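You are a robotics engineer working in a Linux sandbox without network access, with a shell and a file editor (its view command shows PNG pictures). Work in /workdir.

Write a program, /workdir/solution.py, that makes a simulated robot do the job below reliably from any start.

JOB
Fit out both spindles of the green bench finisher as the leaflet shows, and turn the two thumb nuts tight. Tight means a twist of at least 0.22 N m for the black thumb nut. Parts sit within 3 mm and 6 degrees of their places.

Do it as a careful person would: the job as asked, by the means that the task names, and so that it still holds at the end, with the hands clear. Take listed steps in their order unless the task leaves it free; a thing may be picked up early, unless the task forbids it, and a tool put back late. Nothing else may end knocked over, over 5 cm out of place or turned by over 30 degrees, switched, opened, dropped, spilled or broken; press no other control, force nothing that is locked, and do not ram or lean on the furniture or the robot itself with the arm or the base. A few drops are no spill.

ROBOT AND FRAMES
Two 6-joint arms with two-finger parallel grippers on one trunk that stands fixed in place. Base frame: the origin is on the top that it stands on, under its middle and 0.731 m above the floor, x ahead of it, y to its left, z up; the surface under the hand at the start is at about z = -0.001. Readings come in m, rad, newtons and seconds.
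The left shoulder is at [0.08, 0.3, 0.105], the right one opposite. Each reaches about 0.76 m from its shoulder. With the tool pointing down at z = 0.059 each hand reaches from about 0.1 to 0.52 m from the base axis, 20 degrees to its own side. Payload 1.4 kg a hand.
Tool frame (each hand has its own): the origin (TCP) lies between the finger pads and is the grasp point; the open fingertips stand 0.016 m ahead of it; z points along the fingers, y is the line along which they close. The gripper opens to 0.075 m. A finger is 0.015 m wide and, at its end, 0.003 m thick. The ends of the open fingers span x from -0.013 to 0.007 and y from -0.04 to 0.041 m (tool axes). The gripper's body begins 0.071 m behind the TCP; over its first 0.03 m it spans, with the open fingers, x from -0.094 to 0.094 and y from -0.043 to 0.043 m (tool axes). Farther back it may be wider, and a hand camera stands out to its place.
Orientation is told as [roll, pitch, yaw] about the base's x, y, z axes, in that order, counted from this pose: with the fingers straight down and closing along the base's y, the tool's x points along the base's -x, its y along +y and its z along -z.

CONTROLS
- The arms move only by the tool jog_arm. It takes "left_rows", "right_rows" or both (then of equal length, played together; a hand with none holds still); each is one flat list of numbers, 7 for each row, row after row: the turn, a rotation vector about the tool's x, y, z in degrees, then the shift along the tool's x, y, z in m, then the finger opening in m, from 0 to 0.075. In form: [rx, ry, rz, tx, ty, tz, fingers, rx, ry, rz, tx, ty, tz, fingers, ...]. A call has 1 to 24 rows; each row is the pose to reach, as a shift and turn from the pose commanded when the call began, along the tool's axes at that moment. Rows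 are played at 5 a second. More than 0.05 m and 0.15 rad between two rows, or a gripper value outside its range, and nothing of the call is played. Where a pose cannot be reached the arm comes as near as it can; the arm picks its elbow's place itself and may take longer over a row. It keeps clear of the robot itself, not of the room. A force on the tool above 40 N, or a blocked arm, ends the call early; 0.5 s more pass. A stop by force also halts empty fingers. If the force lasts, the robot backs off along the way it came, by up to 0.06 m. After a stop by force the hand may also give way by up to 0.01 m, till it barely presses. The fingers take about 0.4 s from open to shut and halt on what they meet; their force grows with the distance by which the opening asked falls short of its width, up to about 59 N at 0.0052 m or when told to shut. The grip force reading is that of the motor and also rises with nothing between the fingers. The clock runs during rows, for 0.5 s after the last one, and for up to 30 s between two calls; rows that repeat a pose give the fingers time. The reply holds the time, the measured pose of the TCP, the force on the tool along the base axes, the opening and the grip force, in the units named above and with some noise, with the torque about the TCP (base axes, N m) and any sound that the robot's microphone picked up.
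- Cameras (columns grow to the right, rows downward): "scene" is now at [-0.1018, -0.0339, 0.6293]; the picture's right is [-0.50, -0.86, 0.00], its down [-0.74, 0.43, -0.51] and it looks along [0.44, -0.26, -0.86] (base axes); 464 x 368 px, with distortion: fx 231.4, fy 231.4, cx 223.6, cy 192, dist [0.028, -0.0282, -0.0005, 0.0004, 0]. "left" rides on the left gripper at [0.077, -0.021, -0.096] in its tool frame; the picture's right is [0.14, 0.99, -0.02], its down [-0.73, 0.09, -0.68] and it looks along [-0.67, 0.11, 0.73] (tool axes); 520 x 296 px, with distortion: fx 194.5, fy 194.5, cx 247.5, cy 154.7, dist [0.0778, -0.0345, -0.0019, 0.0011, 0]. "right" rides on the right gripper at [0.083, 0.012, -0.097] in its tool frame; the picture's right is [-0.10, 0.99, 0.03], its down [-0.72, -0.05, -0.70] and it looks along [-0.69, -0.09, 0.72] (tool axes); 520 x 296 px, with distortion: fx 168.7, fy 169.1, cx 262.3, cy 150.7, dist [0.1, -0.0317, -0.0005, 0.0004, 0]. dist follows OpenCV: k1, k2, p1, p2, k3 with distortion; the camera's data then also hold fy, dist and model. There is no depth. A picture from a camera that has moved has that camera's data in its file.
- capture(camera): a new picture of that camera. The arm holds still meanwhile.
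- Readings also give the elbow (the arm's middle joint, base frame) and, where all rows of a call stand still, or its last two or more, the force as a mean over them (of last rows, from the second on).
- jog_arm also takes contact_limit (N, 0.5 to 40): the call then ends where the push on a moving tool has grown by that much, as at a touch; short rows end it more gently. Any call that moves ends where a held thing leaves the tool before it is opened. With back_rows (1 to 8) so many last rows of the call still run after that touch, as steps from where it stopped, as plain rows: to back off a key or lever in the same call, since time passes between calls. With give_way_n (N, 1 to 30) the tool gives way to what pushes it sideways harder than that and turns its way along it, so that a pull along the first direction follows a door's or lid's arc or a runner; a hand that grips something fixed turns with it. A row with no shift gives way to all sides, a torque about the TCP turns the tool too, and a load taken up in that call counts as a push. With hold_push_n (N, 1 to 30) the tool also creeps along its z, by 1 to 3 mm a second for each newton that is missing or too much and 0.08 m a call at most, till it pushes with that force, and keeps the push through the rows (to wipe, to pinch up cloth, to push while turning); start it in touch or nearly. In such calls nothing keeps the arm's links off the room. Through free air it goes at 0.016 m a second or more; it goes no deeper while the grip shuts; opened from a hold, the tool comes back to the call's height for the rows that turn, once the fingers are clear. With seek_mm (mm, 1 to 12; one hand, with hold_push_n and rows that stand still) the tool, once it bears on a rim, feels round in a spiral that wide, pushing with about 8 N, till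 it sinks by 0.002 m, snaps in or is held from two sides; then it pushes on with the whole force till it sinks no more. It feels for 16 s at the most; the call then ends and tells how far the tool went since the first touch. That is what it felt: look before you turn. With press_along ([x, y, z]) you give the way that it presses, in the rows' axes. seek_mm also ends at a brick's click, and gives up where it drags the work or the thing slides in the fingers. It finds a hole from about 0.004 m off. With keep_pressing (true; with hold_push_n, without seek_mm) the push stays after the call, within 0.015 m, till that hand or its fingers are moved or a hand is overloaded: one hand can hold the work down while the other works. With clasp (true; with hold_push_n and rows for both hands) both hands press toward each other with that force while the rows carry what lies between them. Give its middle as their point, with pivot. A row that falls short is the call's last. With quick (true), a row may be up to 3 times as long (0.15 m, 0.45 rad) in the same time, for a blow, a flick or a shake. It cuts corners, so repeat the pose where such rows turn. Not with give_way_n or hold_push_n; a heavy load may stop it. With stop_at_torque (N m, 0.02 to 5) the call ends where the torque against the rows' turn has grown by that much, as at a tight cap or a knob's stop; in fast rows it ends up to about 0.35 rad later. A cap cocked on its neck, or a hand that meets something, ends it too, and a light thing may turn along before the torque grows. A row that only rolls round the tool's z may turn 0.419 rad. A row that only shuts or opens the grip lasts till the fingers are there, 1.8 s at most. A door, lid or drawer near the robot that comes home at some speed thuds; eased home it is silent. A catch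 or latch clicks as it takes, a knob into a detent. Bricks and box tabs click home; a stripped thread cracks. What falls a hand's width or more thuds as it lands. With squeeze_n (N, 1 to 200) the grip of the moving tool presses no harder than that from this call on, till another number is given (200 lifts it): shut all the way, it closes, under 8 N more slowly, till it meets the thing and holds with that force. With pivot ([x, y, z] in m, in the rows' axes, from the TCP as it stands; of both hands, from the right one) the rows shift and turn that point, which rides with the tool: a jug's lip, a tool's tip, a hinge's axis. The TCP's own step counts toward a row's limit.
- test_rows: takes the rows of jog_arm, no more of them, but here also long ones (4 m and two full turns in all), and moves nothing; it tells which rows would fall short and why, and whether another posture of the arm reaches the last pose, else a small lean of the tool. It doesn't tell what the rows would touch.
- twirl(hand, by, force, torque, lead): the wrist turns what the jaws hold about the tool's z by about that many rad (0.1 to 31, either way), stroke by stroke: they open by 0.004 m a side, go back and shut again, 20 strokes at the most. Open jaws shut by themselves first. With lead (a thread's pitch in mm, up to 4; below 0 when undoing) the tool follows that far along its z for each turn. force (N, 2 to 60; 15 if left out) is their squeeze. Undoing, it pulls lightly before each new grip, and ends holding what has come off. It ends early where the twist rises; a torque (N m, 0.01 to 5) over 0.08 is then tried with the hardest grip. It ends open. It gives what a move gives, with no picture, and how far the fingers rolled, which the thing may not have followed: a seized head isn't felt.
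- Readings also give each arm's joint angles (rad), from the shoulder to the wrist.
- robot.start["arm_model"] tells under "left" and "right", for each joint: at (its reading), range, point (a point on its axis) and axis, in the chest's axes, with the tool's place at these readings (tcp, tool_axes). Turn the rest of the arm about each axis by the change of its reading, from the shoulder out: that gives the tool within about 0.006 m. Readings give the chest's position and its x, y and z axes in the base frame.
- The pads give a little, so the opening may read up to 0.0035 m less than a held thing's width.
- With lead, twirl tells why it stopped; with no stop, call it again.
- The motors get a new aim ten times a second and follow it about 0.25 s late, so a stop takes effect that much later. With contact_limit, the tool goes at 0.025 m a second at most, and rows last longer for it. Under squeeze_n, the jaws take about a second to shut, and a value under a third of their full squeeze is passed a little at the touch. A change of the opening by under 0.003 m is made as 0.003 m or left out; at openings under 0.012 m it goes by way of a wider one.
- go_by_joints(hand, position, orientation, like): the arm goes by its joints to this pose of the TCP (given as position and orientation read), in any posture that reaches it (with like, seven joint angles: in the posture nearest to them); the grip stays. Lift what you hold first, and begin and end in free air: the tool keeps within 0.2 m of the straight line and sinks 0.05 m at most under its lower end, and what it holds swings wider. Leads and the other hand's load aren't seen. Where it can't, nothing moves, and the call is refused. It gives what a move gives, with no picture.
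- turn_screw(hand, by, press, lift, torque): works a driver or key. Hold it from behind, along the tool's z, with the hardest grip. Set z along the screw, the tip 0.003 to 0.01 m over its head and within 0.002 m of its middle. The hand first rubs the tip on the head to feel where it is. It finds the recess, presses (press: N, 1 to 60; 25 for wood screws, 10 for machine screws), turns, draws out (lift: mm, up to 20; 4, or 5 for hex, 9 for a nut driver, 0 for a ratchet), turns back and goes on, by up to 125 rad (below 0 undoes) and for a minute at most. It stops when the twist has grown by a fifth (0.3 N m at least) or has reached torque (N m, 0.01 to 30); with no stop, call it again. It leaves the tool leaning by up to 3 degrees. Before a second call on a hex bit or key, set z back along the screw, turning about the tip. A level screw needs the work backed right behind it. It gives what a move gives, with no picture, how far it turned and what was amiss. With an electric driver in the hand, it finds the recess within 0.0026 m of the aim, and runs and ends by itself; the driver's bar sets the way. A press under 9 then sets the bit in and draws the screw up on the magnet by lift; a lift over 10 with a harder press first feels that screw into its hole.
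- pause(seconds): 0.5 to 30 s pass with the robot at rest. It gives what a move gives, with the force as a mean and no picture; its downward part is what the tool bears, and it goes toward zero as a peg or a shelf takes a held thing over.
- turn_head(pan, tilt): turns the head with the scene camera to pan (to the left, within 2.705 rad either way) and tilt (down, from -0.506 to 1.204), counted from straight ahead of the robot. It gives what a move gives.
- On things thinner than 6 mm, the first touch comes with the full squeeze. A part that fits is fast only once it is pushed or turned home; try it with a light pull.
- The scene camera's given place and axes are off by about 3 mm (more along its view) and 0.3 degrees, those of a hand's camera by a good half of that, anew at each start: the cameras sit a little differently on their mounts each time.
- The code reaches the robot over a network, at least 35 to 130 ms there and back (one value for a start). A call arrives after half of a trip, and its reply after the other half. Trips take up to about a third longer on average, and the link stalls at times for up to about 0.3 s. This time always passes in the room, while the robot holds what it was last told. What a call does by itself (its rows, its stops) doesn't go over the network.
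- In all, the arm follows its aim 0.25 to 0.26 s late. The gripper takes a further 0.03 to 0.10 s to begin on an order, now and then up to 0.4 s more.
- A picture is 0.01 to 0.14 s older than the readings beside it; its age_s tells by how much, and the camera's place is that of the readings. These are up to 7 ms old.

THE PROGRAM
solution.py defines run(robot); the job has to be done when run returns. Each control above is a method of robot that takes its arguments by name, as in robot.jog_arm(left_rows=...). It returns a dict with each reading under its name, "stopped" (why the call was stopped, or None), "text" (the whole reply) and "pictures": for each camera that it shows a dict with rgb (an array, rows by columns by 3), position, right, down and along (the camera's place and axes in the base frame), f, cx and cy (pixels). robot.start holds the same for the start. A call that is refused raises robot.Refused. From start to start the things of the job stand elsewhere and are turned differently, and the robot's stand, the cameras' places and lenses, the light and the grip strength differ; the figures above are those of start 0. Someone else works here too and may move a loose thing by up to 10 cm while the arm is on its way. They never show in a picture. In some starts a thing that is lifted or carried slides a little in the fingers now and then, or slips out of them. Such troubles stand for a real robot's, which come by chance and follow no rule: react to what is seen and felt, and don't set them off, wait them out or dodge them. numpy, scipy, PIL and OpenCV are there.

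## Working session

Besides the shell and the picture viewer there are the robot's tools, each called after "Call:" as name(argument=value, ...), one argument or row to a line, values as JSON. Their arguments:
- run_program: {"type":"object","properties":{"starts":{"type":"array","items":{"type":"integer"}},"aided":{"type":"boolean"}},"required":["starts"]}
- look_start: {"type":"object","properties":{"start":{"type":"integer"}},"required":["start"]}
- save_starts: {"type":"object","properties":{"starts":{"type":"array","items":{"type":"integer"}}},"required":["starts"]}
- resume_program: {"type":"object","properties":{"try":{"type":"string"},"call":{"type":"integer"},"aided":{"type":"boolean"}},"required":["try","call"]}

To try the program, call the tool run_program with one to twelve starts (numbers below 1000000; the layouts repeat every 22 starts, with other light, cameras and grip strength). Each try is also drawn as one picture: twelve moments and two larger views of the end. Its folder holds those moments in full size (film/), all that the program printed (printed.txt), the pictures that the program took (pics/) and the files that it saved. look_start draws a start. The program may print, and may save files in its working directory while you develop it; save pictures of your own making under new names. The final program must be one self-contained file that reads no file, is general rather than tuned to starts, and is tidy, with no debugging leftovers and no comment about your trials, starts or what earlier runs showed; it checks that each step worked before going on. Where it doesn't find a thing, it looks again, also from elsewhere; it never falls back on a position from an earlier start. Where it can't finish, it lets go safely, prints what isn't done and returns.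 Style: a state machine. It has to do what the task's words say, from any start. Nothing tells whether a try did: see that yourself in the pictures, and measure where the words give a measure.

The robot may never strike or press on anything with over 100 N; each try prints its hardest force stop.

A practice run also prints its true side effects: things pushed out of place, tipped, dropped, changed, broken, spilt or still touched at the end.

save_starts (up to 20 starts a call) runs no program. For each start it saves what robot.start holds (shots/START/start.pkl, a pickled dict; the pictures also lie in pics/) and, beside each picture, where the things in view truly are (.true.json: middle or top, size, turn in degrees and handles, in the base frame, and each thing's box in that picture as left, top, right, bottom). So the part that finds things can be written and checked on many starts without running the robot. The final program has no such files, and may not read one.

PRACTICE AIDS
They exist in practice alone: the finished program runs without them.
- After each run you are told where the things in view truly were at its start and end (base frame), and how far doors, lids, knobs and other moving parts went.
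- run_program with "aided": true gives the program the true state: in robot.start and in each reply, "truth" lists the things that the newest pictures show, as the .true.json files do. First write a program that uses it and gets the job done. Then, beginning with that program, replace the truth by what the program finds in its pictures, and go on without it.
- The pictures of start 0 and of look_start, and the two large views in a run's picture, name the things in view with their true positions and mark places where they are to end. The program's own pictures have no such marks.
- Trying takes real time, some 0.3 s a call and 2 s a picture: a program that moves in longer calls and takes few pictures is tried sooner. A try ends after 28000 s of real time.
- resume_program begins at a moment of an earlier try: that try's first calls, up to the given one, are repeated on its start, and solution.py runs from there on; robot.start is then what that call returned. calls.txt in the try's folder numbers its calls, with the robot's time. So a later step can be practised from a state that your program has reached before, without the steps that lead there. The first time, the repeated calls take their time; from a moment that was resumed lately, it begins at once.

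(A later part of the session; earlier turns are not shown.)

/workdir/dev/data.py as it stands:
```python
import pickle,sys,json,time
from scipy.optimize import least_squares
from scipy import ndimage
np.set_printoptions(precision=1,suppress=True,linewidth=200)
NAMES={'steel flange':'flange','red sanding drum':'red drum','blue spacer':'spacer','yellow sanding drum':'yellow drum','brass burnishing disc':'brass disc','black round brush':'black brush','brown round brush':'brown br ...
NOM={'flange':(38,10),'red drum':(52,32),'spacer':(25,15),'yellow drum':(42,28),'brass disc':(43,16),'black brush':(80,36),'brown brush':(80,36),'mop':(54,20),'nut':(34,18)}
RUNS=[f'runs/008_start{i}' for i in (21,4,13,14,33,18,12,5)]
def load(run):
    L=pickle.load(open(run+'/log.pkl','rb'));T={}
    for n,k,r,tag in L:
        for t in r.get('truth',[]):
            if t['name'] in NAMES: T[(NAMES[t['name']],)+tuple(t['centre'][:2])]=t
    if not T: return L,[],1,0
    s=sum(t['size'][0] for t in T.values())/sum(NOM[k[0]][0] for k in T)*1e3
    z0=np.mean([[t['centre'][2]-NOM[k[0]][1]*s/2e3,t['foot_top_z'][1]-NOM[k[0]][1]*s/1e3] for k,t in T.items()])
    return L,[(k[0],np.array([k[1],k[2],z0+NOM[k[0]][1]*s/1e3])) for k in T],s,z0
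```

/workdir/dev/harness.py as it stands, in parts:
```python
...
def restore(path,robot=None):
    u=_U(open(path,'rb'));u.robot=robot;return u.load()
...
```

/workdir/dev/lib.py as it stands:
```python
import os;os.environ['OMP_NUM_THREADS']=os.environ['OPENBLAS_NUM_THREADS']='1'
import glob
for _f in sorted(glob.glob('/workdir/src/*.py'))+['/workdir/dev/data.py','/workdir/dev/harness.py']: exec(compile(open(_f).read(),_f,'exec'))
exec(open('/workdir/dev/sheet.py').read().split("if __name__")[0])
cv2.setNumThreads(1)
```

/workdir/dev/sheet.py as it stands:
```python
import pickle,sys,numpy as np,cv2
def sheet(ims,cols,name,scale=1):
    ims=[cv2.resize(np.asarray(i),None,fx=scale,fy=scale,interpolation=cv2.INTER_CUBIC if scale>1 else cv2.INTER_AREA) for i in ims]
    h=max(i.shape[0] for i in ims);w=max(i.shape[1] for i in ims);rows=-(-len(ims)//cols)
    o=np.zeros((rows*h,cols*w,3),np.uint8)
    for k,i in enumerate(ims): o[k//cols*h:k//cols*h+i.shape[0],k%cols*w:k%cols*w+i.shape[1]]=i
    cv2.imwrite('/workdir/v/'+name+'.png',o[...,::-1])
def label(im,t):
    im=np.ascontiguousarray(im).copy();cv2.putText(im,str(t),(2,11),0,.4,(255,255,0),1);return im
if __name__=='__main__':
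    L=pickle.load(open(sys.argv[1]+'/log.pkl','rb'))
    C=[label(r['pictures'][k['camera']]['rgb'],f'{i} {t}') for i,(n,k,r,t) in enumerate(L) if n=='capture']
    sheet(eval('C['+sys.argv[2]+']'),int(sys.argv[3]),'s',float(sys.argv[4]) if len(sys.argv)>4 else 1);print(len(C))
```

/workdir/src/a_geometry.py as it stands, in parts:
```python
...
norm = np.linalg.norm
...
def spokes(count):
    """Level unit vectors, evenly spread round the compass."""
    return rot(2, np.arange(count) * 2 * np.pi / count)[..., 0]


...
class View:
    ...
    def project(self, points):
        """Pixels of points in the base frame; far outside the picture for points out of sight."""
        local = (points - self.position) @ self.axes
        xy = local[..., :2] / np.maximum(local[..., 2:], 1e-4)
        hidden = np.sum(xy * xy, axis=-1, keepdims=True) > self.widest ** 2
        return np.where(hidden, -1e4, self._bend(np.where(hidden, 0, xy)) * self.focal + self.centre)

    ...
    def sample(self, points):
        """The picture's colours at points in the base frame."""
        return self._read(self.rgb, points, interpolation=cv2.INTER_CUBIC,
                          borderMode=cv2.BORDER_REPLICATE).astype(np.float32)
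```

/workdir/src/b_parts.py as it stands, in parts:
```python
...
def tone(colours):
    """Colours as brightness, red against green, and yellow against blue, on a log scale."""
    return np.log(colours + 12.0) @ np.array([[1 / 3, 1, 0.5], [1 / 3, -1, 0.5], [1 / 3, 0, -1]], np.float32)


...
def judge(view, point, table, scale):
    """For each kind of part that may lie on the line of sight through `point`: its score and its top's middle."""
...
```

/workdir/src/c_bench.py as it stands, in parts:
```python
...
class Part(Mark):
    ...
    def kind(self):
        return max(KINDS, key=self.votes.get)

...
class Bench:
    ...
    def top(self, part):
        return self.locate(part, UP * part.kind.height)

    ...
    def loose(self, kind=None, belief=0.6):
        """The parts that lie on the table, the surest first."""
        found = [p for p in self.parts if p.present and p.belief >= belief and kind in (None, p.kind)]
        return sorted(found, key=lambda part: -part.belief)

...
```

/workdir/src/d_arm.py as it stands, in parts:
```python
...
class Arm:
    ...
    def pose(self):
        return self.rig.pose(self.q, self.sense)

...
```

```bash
            else:
                gaps[near] = np.minimum(gaps[near], obstacle.distance(points[near]) - radii)
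        return np.minimum(gaps.min(axis=1), (own - spheres[::-5, 3]).min(axis=1))

''')
between('c','    def stack(self','    # -------- fitting','''    def stack(self, side, kinds=None):
        """The parts on a spindle, as obstacles."""
        kinds = kinds or self.stacks[side]
        tops = COLLAR + np.cumsum([kind.height for kind in kinds])
        return [post for kind, top in zip(kinds, tops) for post in self.shape(kind, self.spindle(side, top))]

    def bounds(self):
        """The wall behind the leaflet, and the back of the next work place on the left."""
        axes = rot(2, self.finisher.pose[2])
        return [Box(self.leaflet.middle + axes @ middle, axes, np.ones(3)) for middle in ([1.12, 0, 0], [0.88, 1.48, 0])]

''')
sub('b','''# The leaflet's steps: a part and its spindle (0 is the left one, for sanding; 1 the right one, for polishing).
''','''# The leaflet's steps: a part and its spindle (0 is the left one, for sanding; 1 the right one, for polishing).
SIDES = ("left", "right")
''')
s=open('/workdir/dev/harness.py').read()
a=s.index("            try: state=state()");b=s.index("            if stop and")
s=s[:a]+'''            try: state=state()
            except (Trouble,robot.Refused) as t:
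                print('TROUBLE',robot.n,end=' ');state=job.react(state,t);SUM.append(f'!{robot.n} {robot.tag}: {str(t)[:90]}')
                if job.troubles>8: raise
            if state is None or state.__name__=='choose': _P(open(f'job{robot.n}.pkl','wb')).dump(job);print('@',robot.n,end=' ')
'''+s[b:]
s=s.replace("    robot=Rec(robot)\n    try:\n        if path:","    robot=Rec(robot);out=sys.stdout;sys.stdout=open('out.txt','w') if quiet else out\n    try:\n        if path:").replace("extra=None,stop=None)","extra=None,stop=None,quiet=True)")
s=s.replace("    except Exception: traceback.print_exc(file=sys.stdout);","    except Exception: traceback.print_exc(file=sys.stdout);SUM.append(traceback.format_exc()[-300:]);")
s=s.replace("    finally: robot.save();","    finally: sys.stdout.flush();sys.stdout=out;print('left',len(job.steps_left),job.slack_nut,*SUM,sep='; ');robot.save();")
s+='''SUM=[]
def DEBUG(*a): print(*[round(float(x),2) if isinstance(x,(float,np.floating)) else x for x in a if x is not None])
'''
open('/workdir/dev/harness.py','w').write(s)
E
cat > mk.sh <<'E'
#!/bin/sh
cd /workdir; if [ -n "$1" ]; then cat src/*.py dev/harness.py dev/$1.py > solution.py; else cat src/*.py | grep -v '^ *DEBUG(' > solution.py; fi; python -m py_compile solution.py
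E
echo "def run(robot): drive(robot)" > dev/full.py; ./mk.sh full
cat > dev/t13.py <<'E'
exec(open('dev/lib.py').read())
def revive(path):
    old=restore(path);import types
    job=Job(types.SimpleNamespace(start=pickle.load(open('shots/0/start.pkl','rb'))))
    for h in job.arms: vars(job.arms[h]).update(vars(old.arms[h]))
    vars(job.bench).update(vars(old.bench));return job
if __name__=='__main__':
  for st in sys.argv[1:]:
    job=revive(f'runs/020_start{st}/job35.pkl');B,S=job.bench,job.strategist;t0=time.time()
    print(st,'hemmed',[(p.kind.name,(p.pose[:2]*1e3).round().tolist()) for p in S.hemmed_in()],round(time.time()-t0,1))
    for p in B.loose():
        t0=time.time();g=S.plan_fetch([p],[s for k,s in STEPS if k==p.kind][0])
        if g.lean is None or g.lean>-.3:
            t1=time.time();f=S.free_spot(g.arm,g.part.kind,g.lean)
            DEBUG('  ',p.kind.name,p.pose[:2]*1e3,'' if g.part is p else '-> '+g.part.kind.name,g.arm.hand,g.lean,'slant'*int(g.way[2]<1),'room',g.room*1e3,'t',t1-t0,'spot',f.part.pose[:2]*1e3,time.time()-t1)
E
python dev/t13.py 3 4 9 10 > /tmp/a.txt 2>&1 & python dev/t13.py 17 18 21 14; wait; cat /tmp/a.txt
```

```text
17 hemmed [] 4.5
3 hemmed [] 2.4
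   brass disc [378.5 -91.4]  right 0.05  room 22.14 t 1.25 spot [ 195. -500.] 0.33
   spacer [399.8   2.5]  right 0.6 slant room 7.44 t 1.0 spot [ 195. -500.] 0.35
   yellow drum [ 317.5 -269.5]  right 0.7 slant room 5.32 t 1.37 spot [ 195. -500.] 0.34
   thumb nut [ 503.7 -607. ]  right 0.4 slant room 20.75 t 0.67 spot [ 195. -500.] 0.39
   flange [539.4 -74.6] -> spacer right 0.6 slant room 7.44 t 2.39 spot [ 195. -500.] 0.33
4 hemmed [] 1.9
   flange [ 477.6 -109.3]  right 0.35  room 20.14 t 0.86 spot [ 315. -485.] 0.29
   black brush [ 441.  -531.6]  right 0.4 slant room 30.0 t 0.8 spot [ 180. -125.] 0.3
   yellow drum [396.3 -13.8]  right 0.5 slant room 20.71 t 0.81 spot [ 315. -485.] 0.28
   brass disc [526.4 -35.5]  right 0.5 slant room 20.71 t 0.56 spot [ 315. -485.] 0.29
   spacer [596.  -30.8]  right 0.65 slant room 11.17 t 0.41 spot [ 300. -425.] 0.31
   thumb nut [ 392.2 -611.3]  right 0.7  room 16.26 t 0.79 spot [ 300. -500.] 0.29
   spacer [ 632.6 -578.3]  right 0.8 slant room -4.02 t 0.8 spot [ 300. -425.] 0.33
9 hemmed [('spacer', [495.0, -286.0])] 4.0
   flange [565.4 -45.7]  right 0.4 slant room 20.75 t 0.47 spot [ 180. -545.] 0.31
   spacer [ 495.2 -286.4]  right 0.3  room 11.51 t 1.14 spot [ 285. -440.] 0.32
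   mop [ 612.8 -616.7]  right 0.75 slant room 7.55 t 0.53 spot [ 165. -545.] 0.32
10 hemmed [('flange', [503.0, -358.0])] 3.8
   yellow drum [ 482.  -469.1]  right 0.3  room 20.95 t 1.03 spot [ 120. -500.] 0.33
   flange [ 502.6 -358.2]  right 0.35 slant room 8.05 t 1.02 spot [ 120. -500.] 0.35
   flange [ 481.7 -261.2]  right 0.15  room 9.45 t 1.21 spot [ 120. -500.] 0.34
   thumb nut [ 631.8 -547. ]  right 0.8 slant room 6.54 t 0.57 spot [ 135. -485.] 0.33Traceback (most recent call last):
  File "/workdir/dev/t13.py", line 14, in <module>
    t1=time.time();f=S.free_spot(g.arm,g.part.kind,g.lean)
                     ~~~~~~~~~~~^^^^^^^^^^^^^^^^^^^^^^^^^^
  File "/workdir/src/e_job.py", line 95, in free_spot
    raise Trouble(f"no free place for the {kind.name}")
Trouble: no free place for the thumb nut
```

```bash
cd /workdir && cat > dev/t14.py <<'E'
exec(open('dev/lib.py').read())
for run in sys.argv[1:]:
    f=min(glob.glob(f'runs/{run}/job*.pkl'),key=lambda f:int(f.split('job')[1][:-4]));B=restore(f).bench;n=int(f.split('job')[1][:-4])
    L=pickle.load(open(f'runs/{run}/log.pkl','rb'));T={(NAMES[t['name']],tuple(t['centre'][:2])) for l in L[:n] for t in l[2].get('truth',[]) if t['name'] in NAMES};E=[];used=[]
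    for k,p in T:
        m=[q for q in B.loose(belief=0) if norm(q.pose[:2]-p)<.018];used+=m[:1]
        if m: E.append((m[0].pose[:2]-p)*1e3);vs=sorted(m[0].votes.items(),key=lambda x:-x[1])
        if not m: print('   MISSING',k,p)
        elif k not in m[0].kind.name or m[0].belief<1.5 or vs[1][1]>.5*vs[0][1]: print('   ',k,p,[(a.name,round(float(b),1)) for a,b in vs[:2]],m[0].misses)
    print(run,len(T),'err',np.mean(E,0),np.std(E,0),'false',[(q.kind.name,(q.pose[:2]*1e3).round().tolist(),round(float(q.belief),2)) for q in B.loose(belief=.4) if q not in used])
E
python dev/t14.py 020_start{3,4,9,10,17,18,21,14}
python - <<'E'
exec(open('dev/lib.py').read())
ims=[]
for st,xy in((3,(.511,-.613)),(17,(.453,-.621)),(17,(.562,-.632))):
  B=restore(f'runs/020_start{st}/job35.pkl').bench;p=min(B.parts,key=lambda p:norm(p.pose[:2]-xy))
  for v in dict.fromkeys(s.view for s in p.sightings):
    t=B.top(p);u=v.project(t).astype(int);im=cv2.resize(cv2.getRectSubPix(v.rgb,(50,50),tuple(map(float,u))),None,fx=4,fy=4,interpolation=cv2.INTER_CUBIC)
    J=judge(v,t,B.table,B.scale);cv2.putText(im,' '.join(f'{k.name[:2]}{s:.2f}' for k,(s,_) in J.items() if s>.2),(2,11),0,.38,(255,255,0))
    tt=max(J.values(),key=lambda x:x[0])[1];cv2.putText(im,str((np.median(tone(v.sample(tt+spokes(32)*.012)),0)-v.table_tone)*100),(2,195),0,.38,(255,255,0));ims.append(im)
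ims+=[ims[0]*0]*(-len(ims)%7)
cv2.imwrite('v/s.png',np.vstack([np.hstack(ims[i:i+7]) for i in range(0,len(ims),7)])[...,::-1])
E
```

```text
    nut (0.181, -0.095) [('thumb nut', 2.8), ('flange', 2.1)] 0
    flange (0.542, -0.074) [('flange', 3.9), ('thumb nut', 3.4)] 0
    brown brush (0.379, -0.596) [('brown brush', 3.7), ('brass disc', 3.6)] 0
    black brush (0.292, -0.435) [('black brush', 6.1), ('brass disc', 4.1)] 0
    flange (0.486, -0.187) [('flange', 5.0), ('thumb nut', 3.4)] 0
    flange (0.511, -0.613) [('thumb nut', 3.9), ('flange', 3.4)] 0
    flange (0.251, -0.211) [('flange', 5.8), ('thumb nut', 4.1)] 0
020_start3 15 err [-3.2  1.1] [1.2 1.6] false []
020_start4 15 err [ 3.6 -2.2] [0.5 1. ] false []
    flange (0.562, -0.042) [('flange', 5.8), ('thumb nut', 3.9)] 0
    flange (0.204, -0.456) [('flange', 4.0), ('thumb nut', 2.9)] 0
020_start9 15 err [ 2.1 -3.4] [0.9 0.9] false []
    flange (0.504, -0.36) [('flange', 5.4), ('thumb nut', 3.1)] 0
    brass disc (0.147, -0.359) [('brass disc', 1.4), ('flange', 0.0)] 0
020_start10 15 err [-1.4  1.5] [0.4 0.4] false []
    flange (0.453, -0.621) [('flange', 4.2), ('thumb nut', 3.1)] 0
    flange (0.465, -0.348) [('flange', 5.4), ('thumb nut', 3.8)] 0
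020_start17 15 err [-2.2 -3. ] [0.9 1. ] false []
    flange (0.443, -0.638) [('flange', 5.2), ('thumb nut', 3.7)] 0
    flange (0.468, -0.299) [('flange', 6.6), ('thumb nut', 3.4)] 0
020_start18 15 err [-4.7 -0.3] [0.7 0.7] false []
    flange (0.525, -0.029) [('flange', 7.0), ('thumb nut', 5.9)] 0
    flange (0.323, -0.093) [('flange', 9.0), ('thumb nut', 5.0)] 0
    flange (0.233, -0.372) [('flange', 5.8), ('thumb nut', 3.7)] 0
020_start21 15 err [ 0.4 -1.2] [0.5 0.8] false []
020_start14 15 err [ 0.7 -0.1] [1.1 1.3] false []
```

View /workdir/v/s.png

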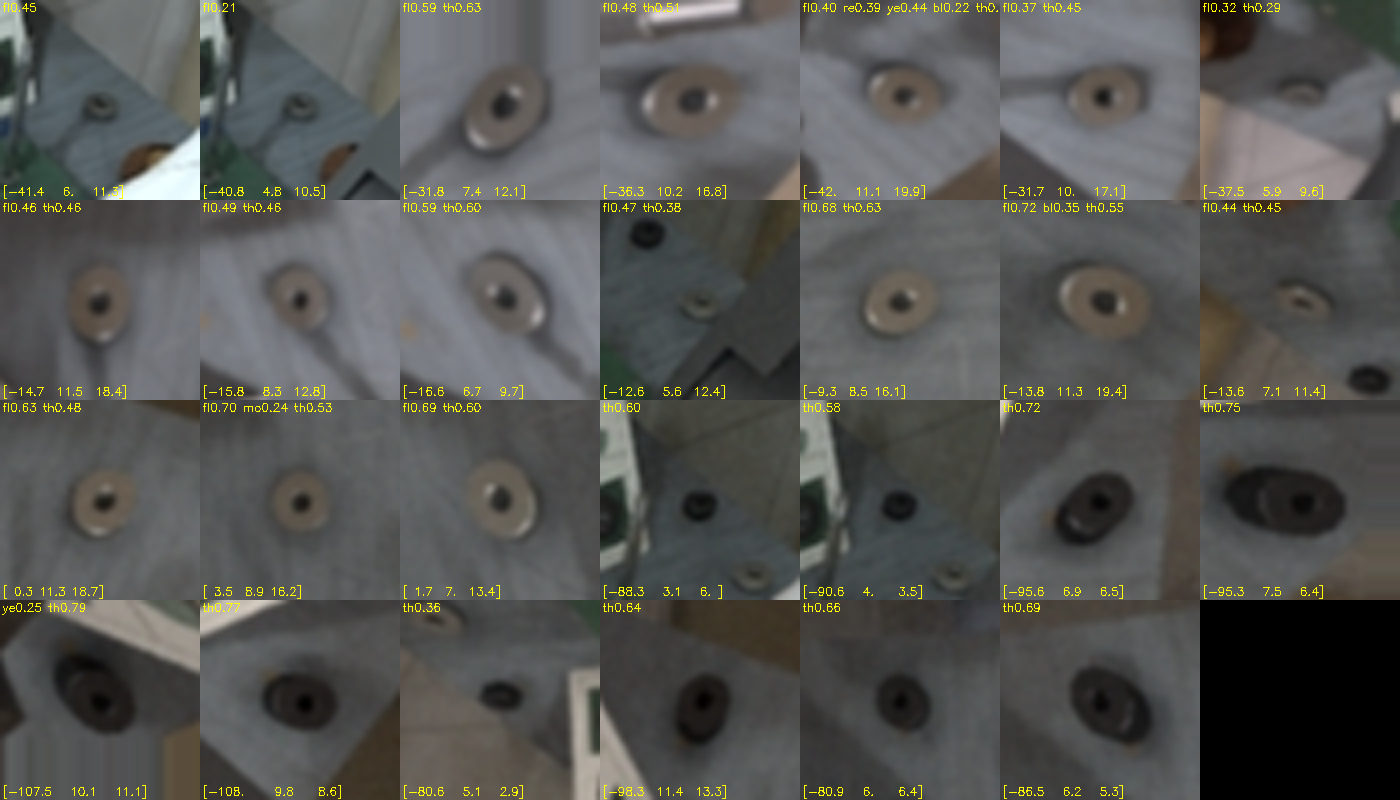

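```bash
cd /workdir && wc -l src/*.py && cat mk.sh && cat src/b_parts.py
```

```text
  306 src/a_geometry.py
  153 src/b_parts.py
  348 src/c_bench.py
  273 src/d_arm.py
  588 src/e_job.py
 1668 total
#!/bin/sh
cd /workdir; if [ -n "$1" ]; then cat src/*.py dev/harness.py dev/$1.py > solution.py; else cat src/*.py | grep -v '^ *DEBUG(' > solution.py; fi; python -m py_compile solution.py
def trace(view, points, normals, tangents, reach):
    """Where the sharpest edge lies along each normal, and how clearly it runs along the tangent (0 to 1)."""
    steps = np.linspace(-reach, reach, 17)
    colours = view.sample(points[:, None] + normals[:, None] * steps[:, None])
    slope = norm(ndimage.gaussian_filter1d(colours, 1.2, axis=1, order=1, mode="nearest"), axis=2)
    rows, peak = np.arange(len(points)), slope[:, 1:-1].argmax(axis=1) + 1
    before, at, after = (slope[rows, peak + k] for k in (-1, 0, 1))
    offset = steps[peak] + reach / 8 * np.clip(0.5 * (after - before) / np.maximum(2 * at - before - after, 1e-6), -1, 1)
    edge, step = points + normals * offset[:, None], 0.7 * view.grain(points[0])
    near = view.sample(edge + step * np.array([normals, -normals, tangents, -tangents]))
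    across, along = np.sum((near[::2] - near[1::2]) ** 2, axis=2)
    noise = 0.08 * (near.mean(axis=(0, 2)) + 20)
    return offset, view.shows(edge) * np.maximum(across - along, 0) / (across + along + noise ** 2)


def fit_outline(view, points, normals, rounds=(2.5, 1.5)):
    """The level shift that lays an outline on the picture's edges, and how well each point then fits."""
    shift, grain = np.zeros(3), view.grain(points[0])
    terms = np.column_stack([normals[:, :2], np.ones(len(points))])
    for reach in rounds:
        offset, distinct = trace(view, points + shift, normals, np.cross(UP, normals), reach * max(grain, 0.0012))
        step = np.zeros(3)
        for width in (2.0, 1.0, 0.6, 0.4, 0.4):
            weight = distinct / (1 + ((terms @ step - offset) / (width * grain)) ** 2)
            step = np.linalg.solve(terms.T * weight @ terms + np.diag([0.1, 0.1, 2.0]), terms.T * weight @ offset)
        shift[:2] += step[:2]
    step[2] = np.clip(step[2], -0.4 * grain, 0.4 * grain)
    return shift, distinct * np.exp(-((terms @ step - offset) / (0.4 * grain + 0.0005)) ** 2)


def fit_rings(view, centre, radii, rounds=(2.5, 1.5)):
    """The middle of concentric level circles near `centre`, and how well each circle shows."""
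    normals = np.tile(spokes(40), (len(radii), 1))
    points = centre + normals * np.repeat(radii, 40)[:, None]
    shift, fit = fit_outline(view, points, normals, rounds)
    shown = view.shows(points + shift).reshape(-1, 40).sum(axis=1)
    return centre + shift, fit.reshape(-1, 40).sum(axis=1) / np.maximum(shown, 20)


def tone(colours):
    """Colours as brightness, red against green, and yellow against blue, on a log scale."""
    return np.log(colours + 12.0) @ np.array([[1 / 3, 1, 0.5], [1 / 3, -1, 0.5], [1 / 3, 0, -1]], np.float32)


# ---------------------------------------------------------------- the parts

# Sizes in m, before the common scale of the set. `face` is the radius of the top face that shows round the
# hole, `grip` the radius and `wall` the height of what the fingers can hold. The tones of the top face and of
# the side (or the bristles) are counted from the table's tone, each as (lowest, highest).
Kind = namedtuple("Kind", "name radius height hole face grip wall top side")
GREY = ((-1.5, -0.08, -0.08), (0.5, 0.1, 0.17))
WOOD = ((-0.15, 0.17, 0.3), (0.5, 0.42, 0.7))
FLANGE = Kind("flange", 0.019, 0.010, 0.0062, 0.019, 0.019, 0.010, ((-0.2, 0.0, 0.0), (0.8, 0.12, 0.18)), GREY)
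SPACER = Kind("spacer", 0.0125, 0.015, 0.0062, 0.0125, 0.0125, 0.015,
              ((-0.6, -0.45, -0.8), (0.4, -0.1, -0.3)), ((-1.4, -0.6, -0.9), (0.1, -0.05, -0.15)))
RED_DRUM = Kind("red drum", 0.026, 0.032, 0.0062, 0.025, 0.026, 0.032,
                ((-0.75, 0.02, 0.0), (-0.1, 0.15, 0.16)), ((-1.4, 0.25, 0.1), (-0.1, 0.9, 0.6)))
YELLOW_DRUM = Kind("yellow drum", 0.021, 0.028, 0.0062, 0.0195, 0.021, 0.028,
                   ((-0.75, 0.02, 0.0), (-0.1, 0.15, 0.25)), ((-0.9, 0.1, 0.4), (0.3, 0.35, 1.4)))
BRASS_DISC = Kind("brass disc", 0.0215, 0.016, 0.0062, 0.0215, 0.0215, 0.016,
                  ((-0.6, 0.05, 0.5), (0.8, 0.45, 1.5)), ((-1.1, 0.12, 0.45), (0.3, 0.4, 1.6)))
BLACK_BRUSH = Kind("black brush", 0.040, 0.036, 0.0062, 0.018, 0.018, 0.013, WOOD, ((-1.6, 0.0, -0.02), (-0.4, 0.13, 0.12)))
BROWN_BRUSH = Kind("brown brush", 0.040, 0.036, 0.0062, 0.018, 0.018, 0.013, WOOD, ((-1.2, 0.25, 0.3), (-0.3, 0.47, 0.55)))
MOP = Kind("mop", 0.027, 0.020, 0.0062, 0.027, 0.027, 0.020, ((0.25, 0.02, 0.0), (0.9, 0.11, 0.15)), GREY)
NUT = Kind("thumb nut", 0.017, 0.018, 0.005, 0.017, 0.017, 0.018,
           ((-1.1, 0.0, -0.03), (-0.1, 0.12, 0.11)), ((-1.6, -0.08, -0.08), (-0.25, 0.08, 0.08)))
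KINDS = (FLANGE, SPACER, RED_DRUM, YELLOW_DRUM, BRASS_DISC, BLACK_BRUSH, BROWN_BRUSH, MOP, NUT)
SOFT = (RED_DRUM, YELLOW_DRUM, MOP)

# The leaflet's steps: a part and its spindle (0 is the left one, for sanding; 1 the right one, for polishing).
SIDES = ("left", "right")
STEPS = ((FLANGE, 0), (FLANGE, 1), (BLACK_BRUSH, 1), (RED_DRUM, 0), (MOP, 1), (SPACER, 0), (SPACER, 1),
         (YELLOW_DRUM, 0), (BROWN_BRUSH, 1), (SPACER, 0), (BRASS_DISC, 0), (FLANGE, 0), (FLANGE, 1),
         (NUT, 0), (NUT, 1))


def tone_misfit(view, points, bounds):
    shown = view.shows(points)
    if shown.sum() < 3:
        return 0.0
    seen = np.median(tone(view.sample(points[shown])), axis=0) - view.table_tone
    return np.sum(((seen - np.clip(seen, *bounds)) / [0.3, 0.1, 0.15]) ** 2)


def tone_match(view, top, kind, scale):
    """How well the colours round `top` suit a kind of part, from 0 to 1."""
    ways = spokes(32)
    misfit = tone_misfit(view, top + ways * (kind.hole + kind.face) / 2 * scale, kind.top)
    if kind.grip < kind.radius:
        misfit += tone_misfit(view, top + (ways * 0.77 * kind.radius - UP * kind.wall) * scale, kind.side)
    else:
        rim = top + ways[np.argsort(ways @ (top - view.position))[:10]] * (kind.radius - 0.0008) * scale
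        sight = view.position - rim[0]
        wall_pixels = kind.height * (sight @ unit(rim[0] - top)) / sight[2] / view.grain(top)
        misfit += np.clip(wall_pixels / 4, 0.1, 1) * min(
            tone_misfit(view, rim - UP * share * kind.height * scale, kind.side) for share in (0.0, 0.4))
    return np.exp(-0.5 * misfit)


def ring_finder(view, grid, usable):
    """A function that scores, for a radius, how well a ring of edges runs round each point of a level grid."""
    cell = norm(grid[1, 0] - grid[0, 0])
    flat = cv2.GaussianBlur(np.log(view.sample(grid) + 15), (0, 0), 0.8)
    across, along = cv2.Sobel(flat, -1, 1, 0) / 8, cv2.Sobel(flat, -1, 0, 1) / 8
    a, b, c = (across * across).mean(axis=2), (along * along).mean(axis=2), (across * along).mean(axis=2)
    straight, slanted = (usable * field / (a + b + 0.02 ** 2) for field in (a - b, 2 * c))

    def ring(radius):
        radius = radius / cell
        y, x = np.mgrid[-int(radius + 3):int(radius + 4), -int(radius + 3):int(radius + 4)]
        weight = np.exp(-0.5 * ((np.hypot(x, y) - radius) / 0.7) ** 2)
        kernel = weight / weight.sum() * np.exp(2j * np.arctan2(y, x))
        return cv2.filter2D(straight, -1, kernel.real.copy()) + cv2.filter2D(slanted, -1, kernel.imag.copy())

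    return ring


def ring_candidates(view, grid, usable, scale):
    """Places on a level grid that have two concentric rings of edges round them."""
    ring = ring_finder(view, grid, usable)
    hole = np.maximum(ring(0.0048 * scale), ring(0.0063 * scale))
    rim = np.max([ring(radius * scale) for radius in np.arange(0.0125, 0.03, 0.0015)], axis=0)
    score = np.maximum(hole, 0) * rim * usable
    return grid[(score == ndimage.maximum_filter(score, 13)) & (score > 0.12)]


def find_close(view, top, kind, scale, reach, rises):
    """Finds a part's top face near `top` in a close view, at one of some levels; returns its middle and a score."""
    steps = np.arange(-1, 1, 0.0006 / (kind.face * scale + reach + 0.003)) * (kind.face * scale + reach + 0.003)
    grid = top + lattice(steps, steps, [0.0])
    ring, near = ring_finder(view, grid, view.shows(grid)), norm(grid - top, axis=2) < reach
    best = (top, -1.0)
    for rise in rises:
        zoom = scale * (view.position[2] - top[2]) / (view.position[2] - top[2] - rise)
        score = near * (0.35 * ring(kind.hole * zoom) + 0.65 * ring(kind.face * zoom)) - 5 * abs(rise)
        if score.max() > best[1]:
            i, j = np.unravel_index(score.argmax(), score.shape)
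            weight = np.maximum(score[i - 1:i + 2, j - 1:j + 2] - 0.7 * score.max(), 1e-9)
            best = view.slide(np.tensordot(weight, grid[i - 1:i + 2, j - 1:j + 2]) / weight.sum(), top[2] + rise), score.max()
    return best


def judge(view, point, table, scale):
    """For each kind of part that may lie on the line of sight through `point`: its score and its top's middle."""
    verdicts = {}
    for kind in KINDS:
        top = view.slide(point, table + kind.height * scale)
        if tone_match(view, top, kind, scale) > 0.05:
            top, (hole, face) = fit_rings(view, top, np.array([kind.hole, kind.face]) * scale)
            verdicts[kind] = (hole ** 0.35 * face ** 0.65 * tone_match(view, top, kind, scale), top)
    return verdicts
```

```bash
cd /workdir && cat src/c_bench.py
```

```text
# ---------------------------------------------------------------- the bench

# The finisher in its own frame, before the common scale.
BODY = np.array([0.110, 0.256, 0.050])
SCREWS = lattice([-0.043, 0.043], [-0.1175, 0.1175], [0.051]).reshape(-1, 3)
SPINDLES = np.array([[0.0, 0.072, 0.0], [0.0, -0.072, 0.0]])
COLLAR, TIP, SHAFT_RADIUS = 0.058, 0.200, 0.0053
LEAFLET_LEAN, LEAFLET_LENGTH = 0.48, 0.30
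CLUTTER_HEIGHT = 0.045
CELL = 0.002
PLAN = lattice(np.arange(-0.02, 0.72, CELL), np.arange(-0.84, 0.44, CELL), [0.0])

# A mark's point `local` lies in the plane through the camera that has this `normal`, in the camera's axes.
Sighting = namedtuple("Sighting", "view local normal spread")


class Mark:
    """Something on the table whose place is fitted to its sightings."""

    def __init__(self, place, yaw=0.0):
        self.pose = np.array([place[0], place[1], yaw])
        self.sightings = []

    def sight(self, view, local, point, across=None, pixels=0.3):
        """Notes that the mark's point `local` shows at `point`; with `across`, in that direction only."""
        ray = unit((point - view.position) @ view.axes)
        first = unit(np.cross(ray, [0, 1, 0])) if across is None else across @ view.axes
        spread = np.hypot(pixels / view.focal[0], 0.0004 / norm(point - view.position))
        for normal in [first, np.cross(ray, first)] if across is None else [first]:
            self.sightings.append(Sighting(view, local, normal, spread))


class Part(Mark):
    def __init__(self, place):
        super().__init__(place)
        self.votes = dict.fromkeys(KINDS, 0.0)
        self.misses = 0
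        self.present = True

    @property
    def kind(self):
        return max(KINDS, key=self.votes.get)

    @property
    def belief(self):
        return self.votes[self.kind] * 0.5 ** self.misses


class Bench:
    """All that is known of the table and the things on it, and of the errors of the arms and cameras."""

    def __init__(self, rigs):
        self.rigs = rigs
        self.table, self.scale = -0.005, 1.0
        self.views, self.parts = [], []
        self.finisher = self.leaflet = self.rack = self.clutter = None
        self.stacks = ([], [])

    # -------- where things are

    def locate(self, mark, local):
        return np.array([*mark.pose[:2], self.table]) + self.scale * local @ rot(2, mark.pose[2]).T

    def top(self, part):
        return self.locate(part, UP * part.kind.height)

    def spindle(self, side, height=TIP):
        return self.locate(self.finisher, SPINDLES[side] + UP * height)

    def seat(self, side):
        """Where the next part comes to rest on a spindle."""
        return self.spindle(side, COLLAR + sum(kind.height for kind in self.stacks[side]))

    def loose(self, kind=None, belief=0.6):
        """The parts that lie on the table, the surest first."""
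        found = [p for p in self.parts if p.present and p.belief >= belief and kind in (None, p.kind)]
        return sorted(found, key=lambda part: -part.belief)

    def body(self):
        return Box(self.locate(self.finisher, UP * BODY / 2), rot(2, self.finisher.pose[2]), BODY * self.scale / 2)

    def shape(self, kind, top):
        return [Post(top, kind.grip * self.scale)] + (
            [Post(top - UP * kind.wall * self.scale, kind.radius * self.scale)] if kind.grip < kind.radius else [])

    def stack(self, side, kinds=None):
        """The parts on a spindle, as obstacles."""
        kinds = kinds or self.stacks[side]
        tops = COLLAR + np.cumsum([kind.height for kind in kinds])
        return [post for kind, top in zip(kinds, tops) for post in self.shape(kind, self.spindle(side, top))]

    def bounds(self):
        """The wall behind the leaflet, and the back of the next work place on the left."""
        axes = rot(2, self.finisher.pose[2])
        return [Box(self.leaflet.middle + axes @ middle, axes, np.ones(3)) for middle in ([1.12, 0, 0], [0.88, 1.48, 0])]

    # -------- fitting

    def adjust(self, rounds=4):
        """Fits the errors of the rigs, the table's height, the scale and all places to the sightings."""
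        marks = [mark for mark in [self.finisher] + self.parts if mark.sightings]
        sightings = [sighting for mark in marks for sighting in mark.sightings]
        if not sightings:
            return
        names = list(self.rigs)
        views = sorted(dict.fromkeys(s.view for s in sightings), key=lambda view: names.index(view.camera))
        states = {name: np.array([view.state for view in views if view.camera == name]) for name in names}
        rigs = {name: rig for name, rig in self.rigs.items() if len(states[name])}
        of_view = np.array([views.index(s.view) for s in sightings])
        of_mark = np.repeat(np.arange(len(marks)), [len(mark.sightings) for mark in marks])
        local = np.array([UP * marks[m].kind.height if s.local is None else s.local for m, s in zip(of_mark, sightings)])
        normal = np.array([s.normal / s.spread for s in sightings])
        spread = np.concatenate([[0.004, 0.04]] + [rig.SPREAD.ravel() for rig in rigs.values()])
        ends = np.cumsum([2] + [rig.SPREAD.size for rig in rigs.values()])

        def misfit(values, poses):
            cameras = [rig.camera(states[name], values[:, a:b].reshape((-1, 1) + rig.SPREAD.shape))
                       for (name, rig), a, b in zip(rigs.items(), ends, ends[1:])]
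            position, axes = (np.concatenate(column, axis=1)[:, of_view] for column in zip(*cameras))
            points = poses[..., of_mark, :] * [1, 1, 0] + UP * (values[:, None, :1] - 0.005)
            points = points + (1 + values[:, None, 1:2]) * apply(rot(2, poses[..., of_mark, 2]), local)
            return np.sum(unit(points - position) * apply(axes, normal), axis=-1)

        values = np.concatenate([[self.table + 0.005, self.scale - 1]] + [rig.errors.ravel() for rig in rigs.values()])
        poses, count = np.array([mark.pose for mark in marks]), len(values)
        for tolerance in np.geomspace(rounds ** 2 / 3, 2.0, rounds):
            tried = misfit(values + 1e-6 * np.eye(count + 1, count, -1), poses)
            slopes = np.zeros((len(sightings), count + poses.size))
            slopes[:, :count] = (tried[1:] - tried[0]).T / 1e-6
            for k, moved in enumerate(misfit(values[None], poses + 1e-6 * np.eye(3)[:, None])):
                slopes[np.arange(len(sightings)), count + 3 * of_mark + k] = (moved - tried[0]) / 1e-6
            weighted = slopes.T / (1 + (tried[0] / tolerance) ** 2)
            stiffness = np.concatenate([spread ** -2, np.full(poses.size, 0.05 ** -2)])
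            pull = stiffness * np.concatenate([values, np.zeros(poses.size)])
            step = np.linalg.solve(weighted @ slopes + np.diag(stiffness), weighted @ tried[0] + pull)
            values, poses = values - step[:count], poses - step[count:].reshape(-1, 3)
        self.table, self.scale = values[0] - 0.005, values[1] + 1
        for rig, a, b in zip(rigs.values(), ends, ends[1:]):
            rig.errors = values[a:b].reshape(rig.SPREAD.shape)
        for mark, pose in zip(marks, poses):
            mark.pose = pose
        for view in self.views:
            self.place(view)

    def place(self, view):
        rig = self.rigs[view.camera]
        view.position, view.axes = rig.camera(view.state, rig.errors)

    # -------- reading pictures

    def mask(self, view):
        """Marks what hides the table in a view, and notes the table's tone there."""
        for box in [self.body()] + ([self.leaflet] if self.leaflet else []):
            view.cover(box.cloud())
        for side in (0, 1):
            for post in self.stack(side) + [Post(self.spindle(side), SHAFT_RADIUS)]:
                view.cover(np.linspace(self.spindle(side, COLLAR), post.top, 8)[:, None] + spokes(16) * post.radius)
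        self.note_table_tone(view)

    def note_table_tone(self, view):
        points = PLAN[::5, ::5].reshape(-1, 3) + UP * self.table
        points = points[(points[:, 0] > 0.1) & (points[:, 1] > -0.6) & (points[:, 1] < 0.2)]
        points = points[view.shows(points) & (unit(view.position - points)[:, 2] > 0.35)]
        view.table_tone = np.median(tone(view.sample(points) if len(points) > 20 else view.rgb.reshape(-1, 3)), axis=0)

    def detect(self, view):
        """The verdicts on everything in a view that looks like a part lying on the table."""
        grid = lattice(np.arange(-0.02, 0.72, 0.0015), np.arange(-0.78, 0.34, 0.0015), [self.table + 0.018])
        usable = view.shows(grid) & (unit(view.position - grid)[..., 2] > 0.45)
        if usable.sum() < 500:
            return []
        window = ndimage.find_objects(usable.astype(int))[0]
        found = [judge(view, point, self.table, self.scale)
                 for point in ring_candidates(view, grid[window], usable[window], self.scale)]
        kept = []
        for verdicts in sorted(filter(None, found), key=lambda v: -max(score for score, _ in v.values())):
            kind = max(verdicts, key=lambda k: verdicts[k][0])
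            score, top = verdicts[kind]
            if score > 0.33 and all(norm((top - other)[:2]) > 0.8 * (kind.radius + k.radius) for k, other, _ in kept):
                kept.append((kind, top, verdicts))
        return kept

    def absorb(self, view, doubt=0.012):
        """Takes in a view whose camera may be off by `doubt` on the table: updates the parts and all errors."""
        clear = view.free.copy()
        if view not in self.views:
            self.views.append(view)
        if doubt > 0.02:
            self.mask(view)
            for part, top, _ in self.match(view, doubt):
                if part:
                    part.sight(view, None, top)
            self.adjust(8)
            self.forget(view)
            view.free = clear.copy()
        self.sight_finisher(view)
        self.mask(view)
        seen = []
        for part, top, verdicts in self.match(view, min(doubt, 0.012)):
            if part is None:
                part = Part(top)
                self.parts.append(part)
            for kind, (score, _) in verdicts.items():
                part.votes[kind] += max(score - 0.25, 0) * min(2.0, 0.004 / view.grain(top))
            score, top = verdicts.get(part.kind, (0.3, top))
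            part.sight(view, None, top, pixels=0.18 / max(score, 0.1))
            part.misses = 0
            seen.append(part)
        for part in self.loose(belief=0):
            if part not in seen and self.in_plain_view(view, part):
                part.misses += 1
                part.present = part.belief > 0.05
        view.free = clear
        self.adjust()
        self.merge_doubles()
        return seen

    def merge_doubles(self):
        parts = self.loose(belief=0)
        for k, part in enumerate(parts):
            for surer in parts[:k]:
                if part.present and surer.present and norm(part.pose[:2] - surer.pose[:2]) < 0.018:
                    surer.votes = {kind: vote + part.votes[kind] for kind, vote in surer.votes.items()}
                    surer.sightings += part.sightings
                    surer.misses = min(surer.misses, part.misses)
                    part.present, part.sightings = False, []

    def forget(self, view):
        for mark in [self.finisher] + self.parts:
            mark.sightings = [sighting for sighting in mark.sightings if sighting.view is not view]

    def in_plain_view(self, view, part):
        top = self.top(part)
        return (view.camera != "scene" and unit(view.position - top)[2] > 0.65
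                and view.shows(top + spokes(12) * part.kind.face * [[[0.3]], [[1.2]]]).all())

    def match(self, view, doubt):
        """Pairs what a view shows with the known parts, allowing for one common shift."""
        found, known = self.detect(view), self.loose(belief=0)
        if not found or not known:
            return [(None, top, verdicts) for _, top, verdicts in found]
        tops = [self.top(part) for part in known]
        shifts = np.array([[view.slide(top, other[2]) - other for other in tops] for _, top, _ in found])
        alike = np.array([[part.kind in verdicts or part.belief < 1 for part in known] for _, _, verdicts in found])
        near = np.vstack([shifts[alike & (norm(shifts, axis=2) < doubt)], np.zeros(3)])
        support = np.exp(-(norm(near[:, None] - near, axis=2) / (0.25 * doubt)) ** 2).sum(axis=1)
        gaps = np.where(alike, norm(shifts - near[support.argmax()], axis=2), 1.0)
        return [(known[row.argmin()] if row.min() < 0.006 + 0.2 * doubt else None, top, verdicts)
                for row, (_, top, verdicts) in zip(gaps, found)]

    def sight_finisher(self, view):
        """Notes where a view shows the finisher's four screws."""
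        steps = np.arange(-14, 15) * 0.0008
        for local in SCREWS:
            grid = self.locate(self.finisher, local + lattice(steps, steps, [0.0]))
            if view.shows(grid).all() and unit(view.position - grid[14, 14])[2] > 0.5:
                pale = np.log(view.sample(grid) @ [0.5, 0, 0.5] + 12)
                soft = ndimage.gaussian_filter(pale, 2.0)
                around = [ndimage.shift(soft, 8 * way[:2], order=1, mode="nearest") for way in spokes(8)]
                spot = (soft - np.max(around, axis=0))[7:-7, 7:-7]
                if spot.max() > 0.08:
                    i, j = np.unravel_index(spot.argmax(), spot.shape)
                    window = np.s_[i + 2:i + 13, j + 2:j + 13]
                    weight = np.maximum(soft[window] - soft[i + 7, j + 7] + 0.6 * spot.max(), 0)
                    self.finisher.sight(view, local, np.tensordot(weight, grid[window]) / weight.sum())

    def find_finisher(self):
        """Fits the finisher's outline to the green in the views; tells whether it is there."""
        area = PLAN[90:310, 60:470]
        for view in self.views:
            self.note_table_tone(view)
        levels = [self.mosaic(area + UP * (self.table + z)) @ [0, -0.75, 0.5] for z in (0.008, BODY[2])]
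        green = np.clip(ndimage.grey_closing(np.minimum(*levels), 7) / 0.04 - 2.2, -1, 1).astype(np.float32)
        offsets = lattice(*[np.arange(-80, 81) * CELL] * 2, [0.0])
        best = (0.0,)
        for yaw, scale in lattice(np.arange(-0.3, 0.301, 0.015), np.arange(0.92, 1.09, 0.02)).reshape(-1, 2):
            outline = np.clip(0.5 - Box(0, rot(2, yaw), BODY * scale / 2).distance(offsets) / CELL, 0, 1)
            fit = cv2.filter2D(green, -1, outline)
            if fit.max() > max(best[0], 0.3 * outline.sum()):
                best = fit.max(), Mark(area.reshape(-1, 3)[fit.argmax()], yaw), scale
        if best[0]:
            _, self.finisher, self.scale = best
        return best[0] > 0

    def mosaic(self, grid):
        """The tones on a level grid, counted from the table's, as most views agree on them."""
        layers = [np.where((view.shows(grid) & (unit(view.position - grid)[..., 2] > 0.5))[..., None],
                           tone(view.sample(grid)) - view.table_tone, np.inf) for view in self.views]
        layers = np.sort(layers, axis=0)
        middle = np.take_along_axis(layers, np.maximum(np.isfinite(layers).sum(axis=0)[None] - 1, 0) // 2, axis=0)[0]
        return np.where(np.isfinite(middle), middle, 0.0)

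    def find_edge(self, heading, reaches, span, contrast):
        """The straight edge on the table, seen from the finisher toward `heading`, with the greatest contrast."""
        best = (-np.inf,)
        for yaw in self.finisher.pose[2] + heading + np.arange(-0.12, 0.121, 0.015):
            grid = self.locate(self.finisher, 0 * UP) + lattice(reaches, span, [0.0]) @ rot(2, yaw).T
            tones = self.mosaic(grid)
            step = contrast((tones[3:] + tones[2:-1] - tones[1:-2] - tones[:-3]) / 2).mean(axis=1)
            if step.max() > best[0]:
                best = step.max(), grid[step.argmax() + 1:step.argmax() + 3].mean(axis=(0, 1)), rot(2, yaw)
        return best[1:]

    def find_surroundings(self):
        """Finds the leaflet behind the finisher, the rack beyond the table's right edge and the clutter."""
        foot, axes = self.find_edge(0, np.arange(0.085, 0.19, CELL), np.arange(-0.14, 0.141, 0.01),
                                    lambda step: np.clip(step[..., 0], -0.5, 0.5))
        span = np.arange(-0.32, 0.321, 0.004)
        strips = self.mosaic(foot + lattice([-0.008, -0.005, 0.004, 0.006], span, [0.0]) @ axes.T)[..., 0]
        paper = np.cumsum(np.clip(strips[2:].mean(axis=0) - strips[:2].mean(axis=0), 0, 0.4) - 0.2)
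        ends = span[[paper[:len(span) // 2].argmin(), len(span) // 2 + paper[len(span) // 2:].argmax()]]
        half = np.array([0.004, np.ptp(ends) / 2 + 0.002, LEAFLET_LENGTH / 2])
        axes = axes @ rot(1, LEAFLET_LEAN)
        self.leaflet = Box(foot + axes @ [half[0], ends.mean() + 0.002, half[2]], axes, half)

        edge, axes = self.find_edge(-np.pi / 2, np.arange(0.30, 0.42, CELL), np.arange(-0.3, 0.2, 0.015),
                                    lambda step: np.clip(step[..., 1] + step[..., 2], -0.4, 0.4))
        self.rack = Box(edge + axes[:, 0] * 0.515, axes, np.array([0.5, 2.0, 2.0]))

        grid = PLAN[::2, ::2] + UP * (self.table + 0.012)
        tones = self.mosaic(grid)
        odd = (tones[..., 1] + tones[..., 2] > 0.25) | (tones[..., 0] < -0.8)
        odd &= (grid - self.locate(self.finisher, 0 * UP)) @ self.body().axes[:, 1] > 0.2
        odd &= (grid - self.leaflet.middle) @ self.leaflet.axes[:, 1] > half[1] + 0.02 - (grid[..., 0] < foot[0] - 0.03)
        for part in self.loose():
            odd &= Post(self.top(part) + UP, part.kind.radius * self.scale).distance(grid) > 0.006
        odd = ndimage.binary_opening(ndimage.binary_closing(odd), iterations=3)
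        self.clutter = Clutter(ndimage.distance_transform_edt(~odd) * 2 * CELL - CELL, self.table + CLUTTER_HEIGHT)

    def review(self):
        """Reads all pictures again, now that the cameras' errors and the scale are known."""
        self.parts = [part for part in self.parts if part.present]
        for part in self.parts:
            part.votes = {kind: 0.1 * vote for kind, vote in part.votes.items()}
        for view in self.views:
            self.forget(view)
            self.absorb(view)


class Clutter(namedtuple("Clutter", "aside top")):
    """Other things on the table, as a map of the level distance from them."""

    def distance(self, points):
        cell = np.rint((points[..., :2] - PLAN[0, 0, :2]) / (2 * CELL)).astype(int)
        cell = np.clip(cell, 0, np.array(self.aside.shape) - 1)
        return np.maximum(self.aside[cell[..., 0], cell[..., 1]], points[..., 2] - self.top)
```

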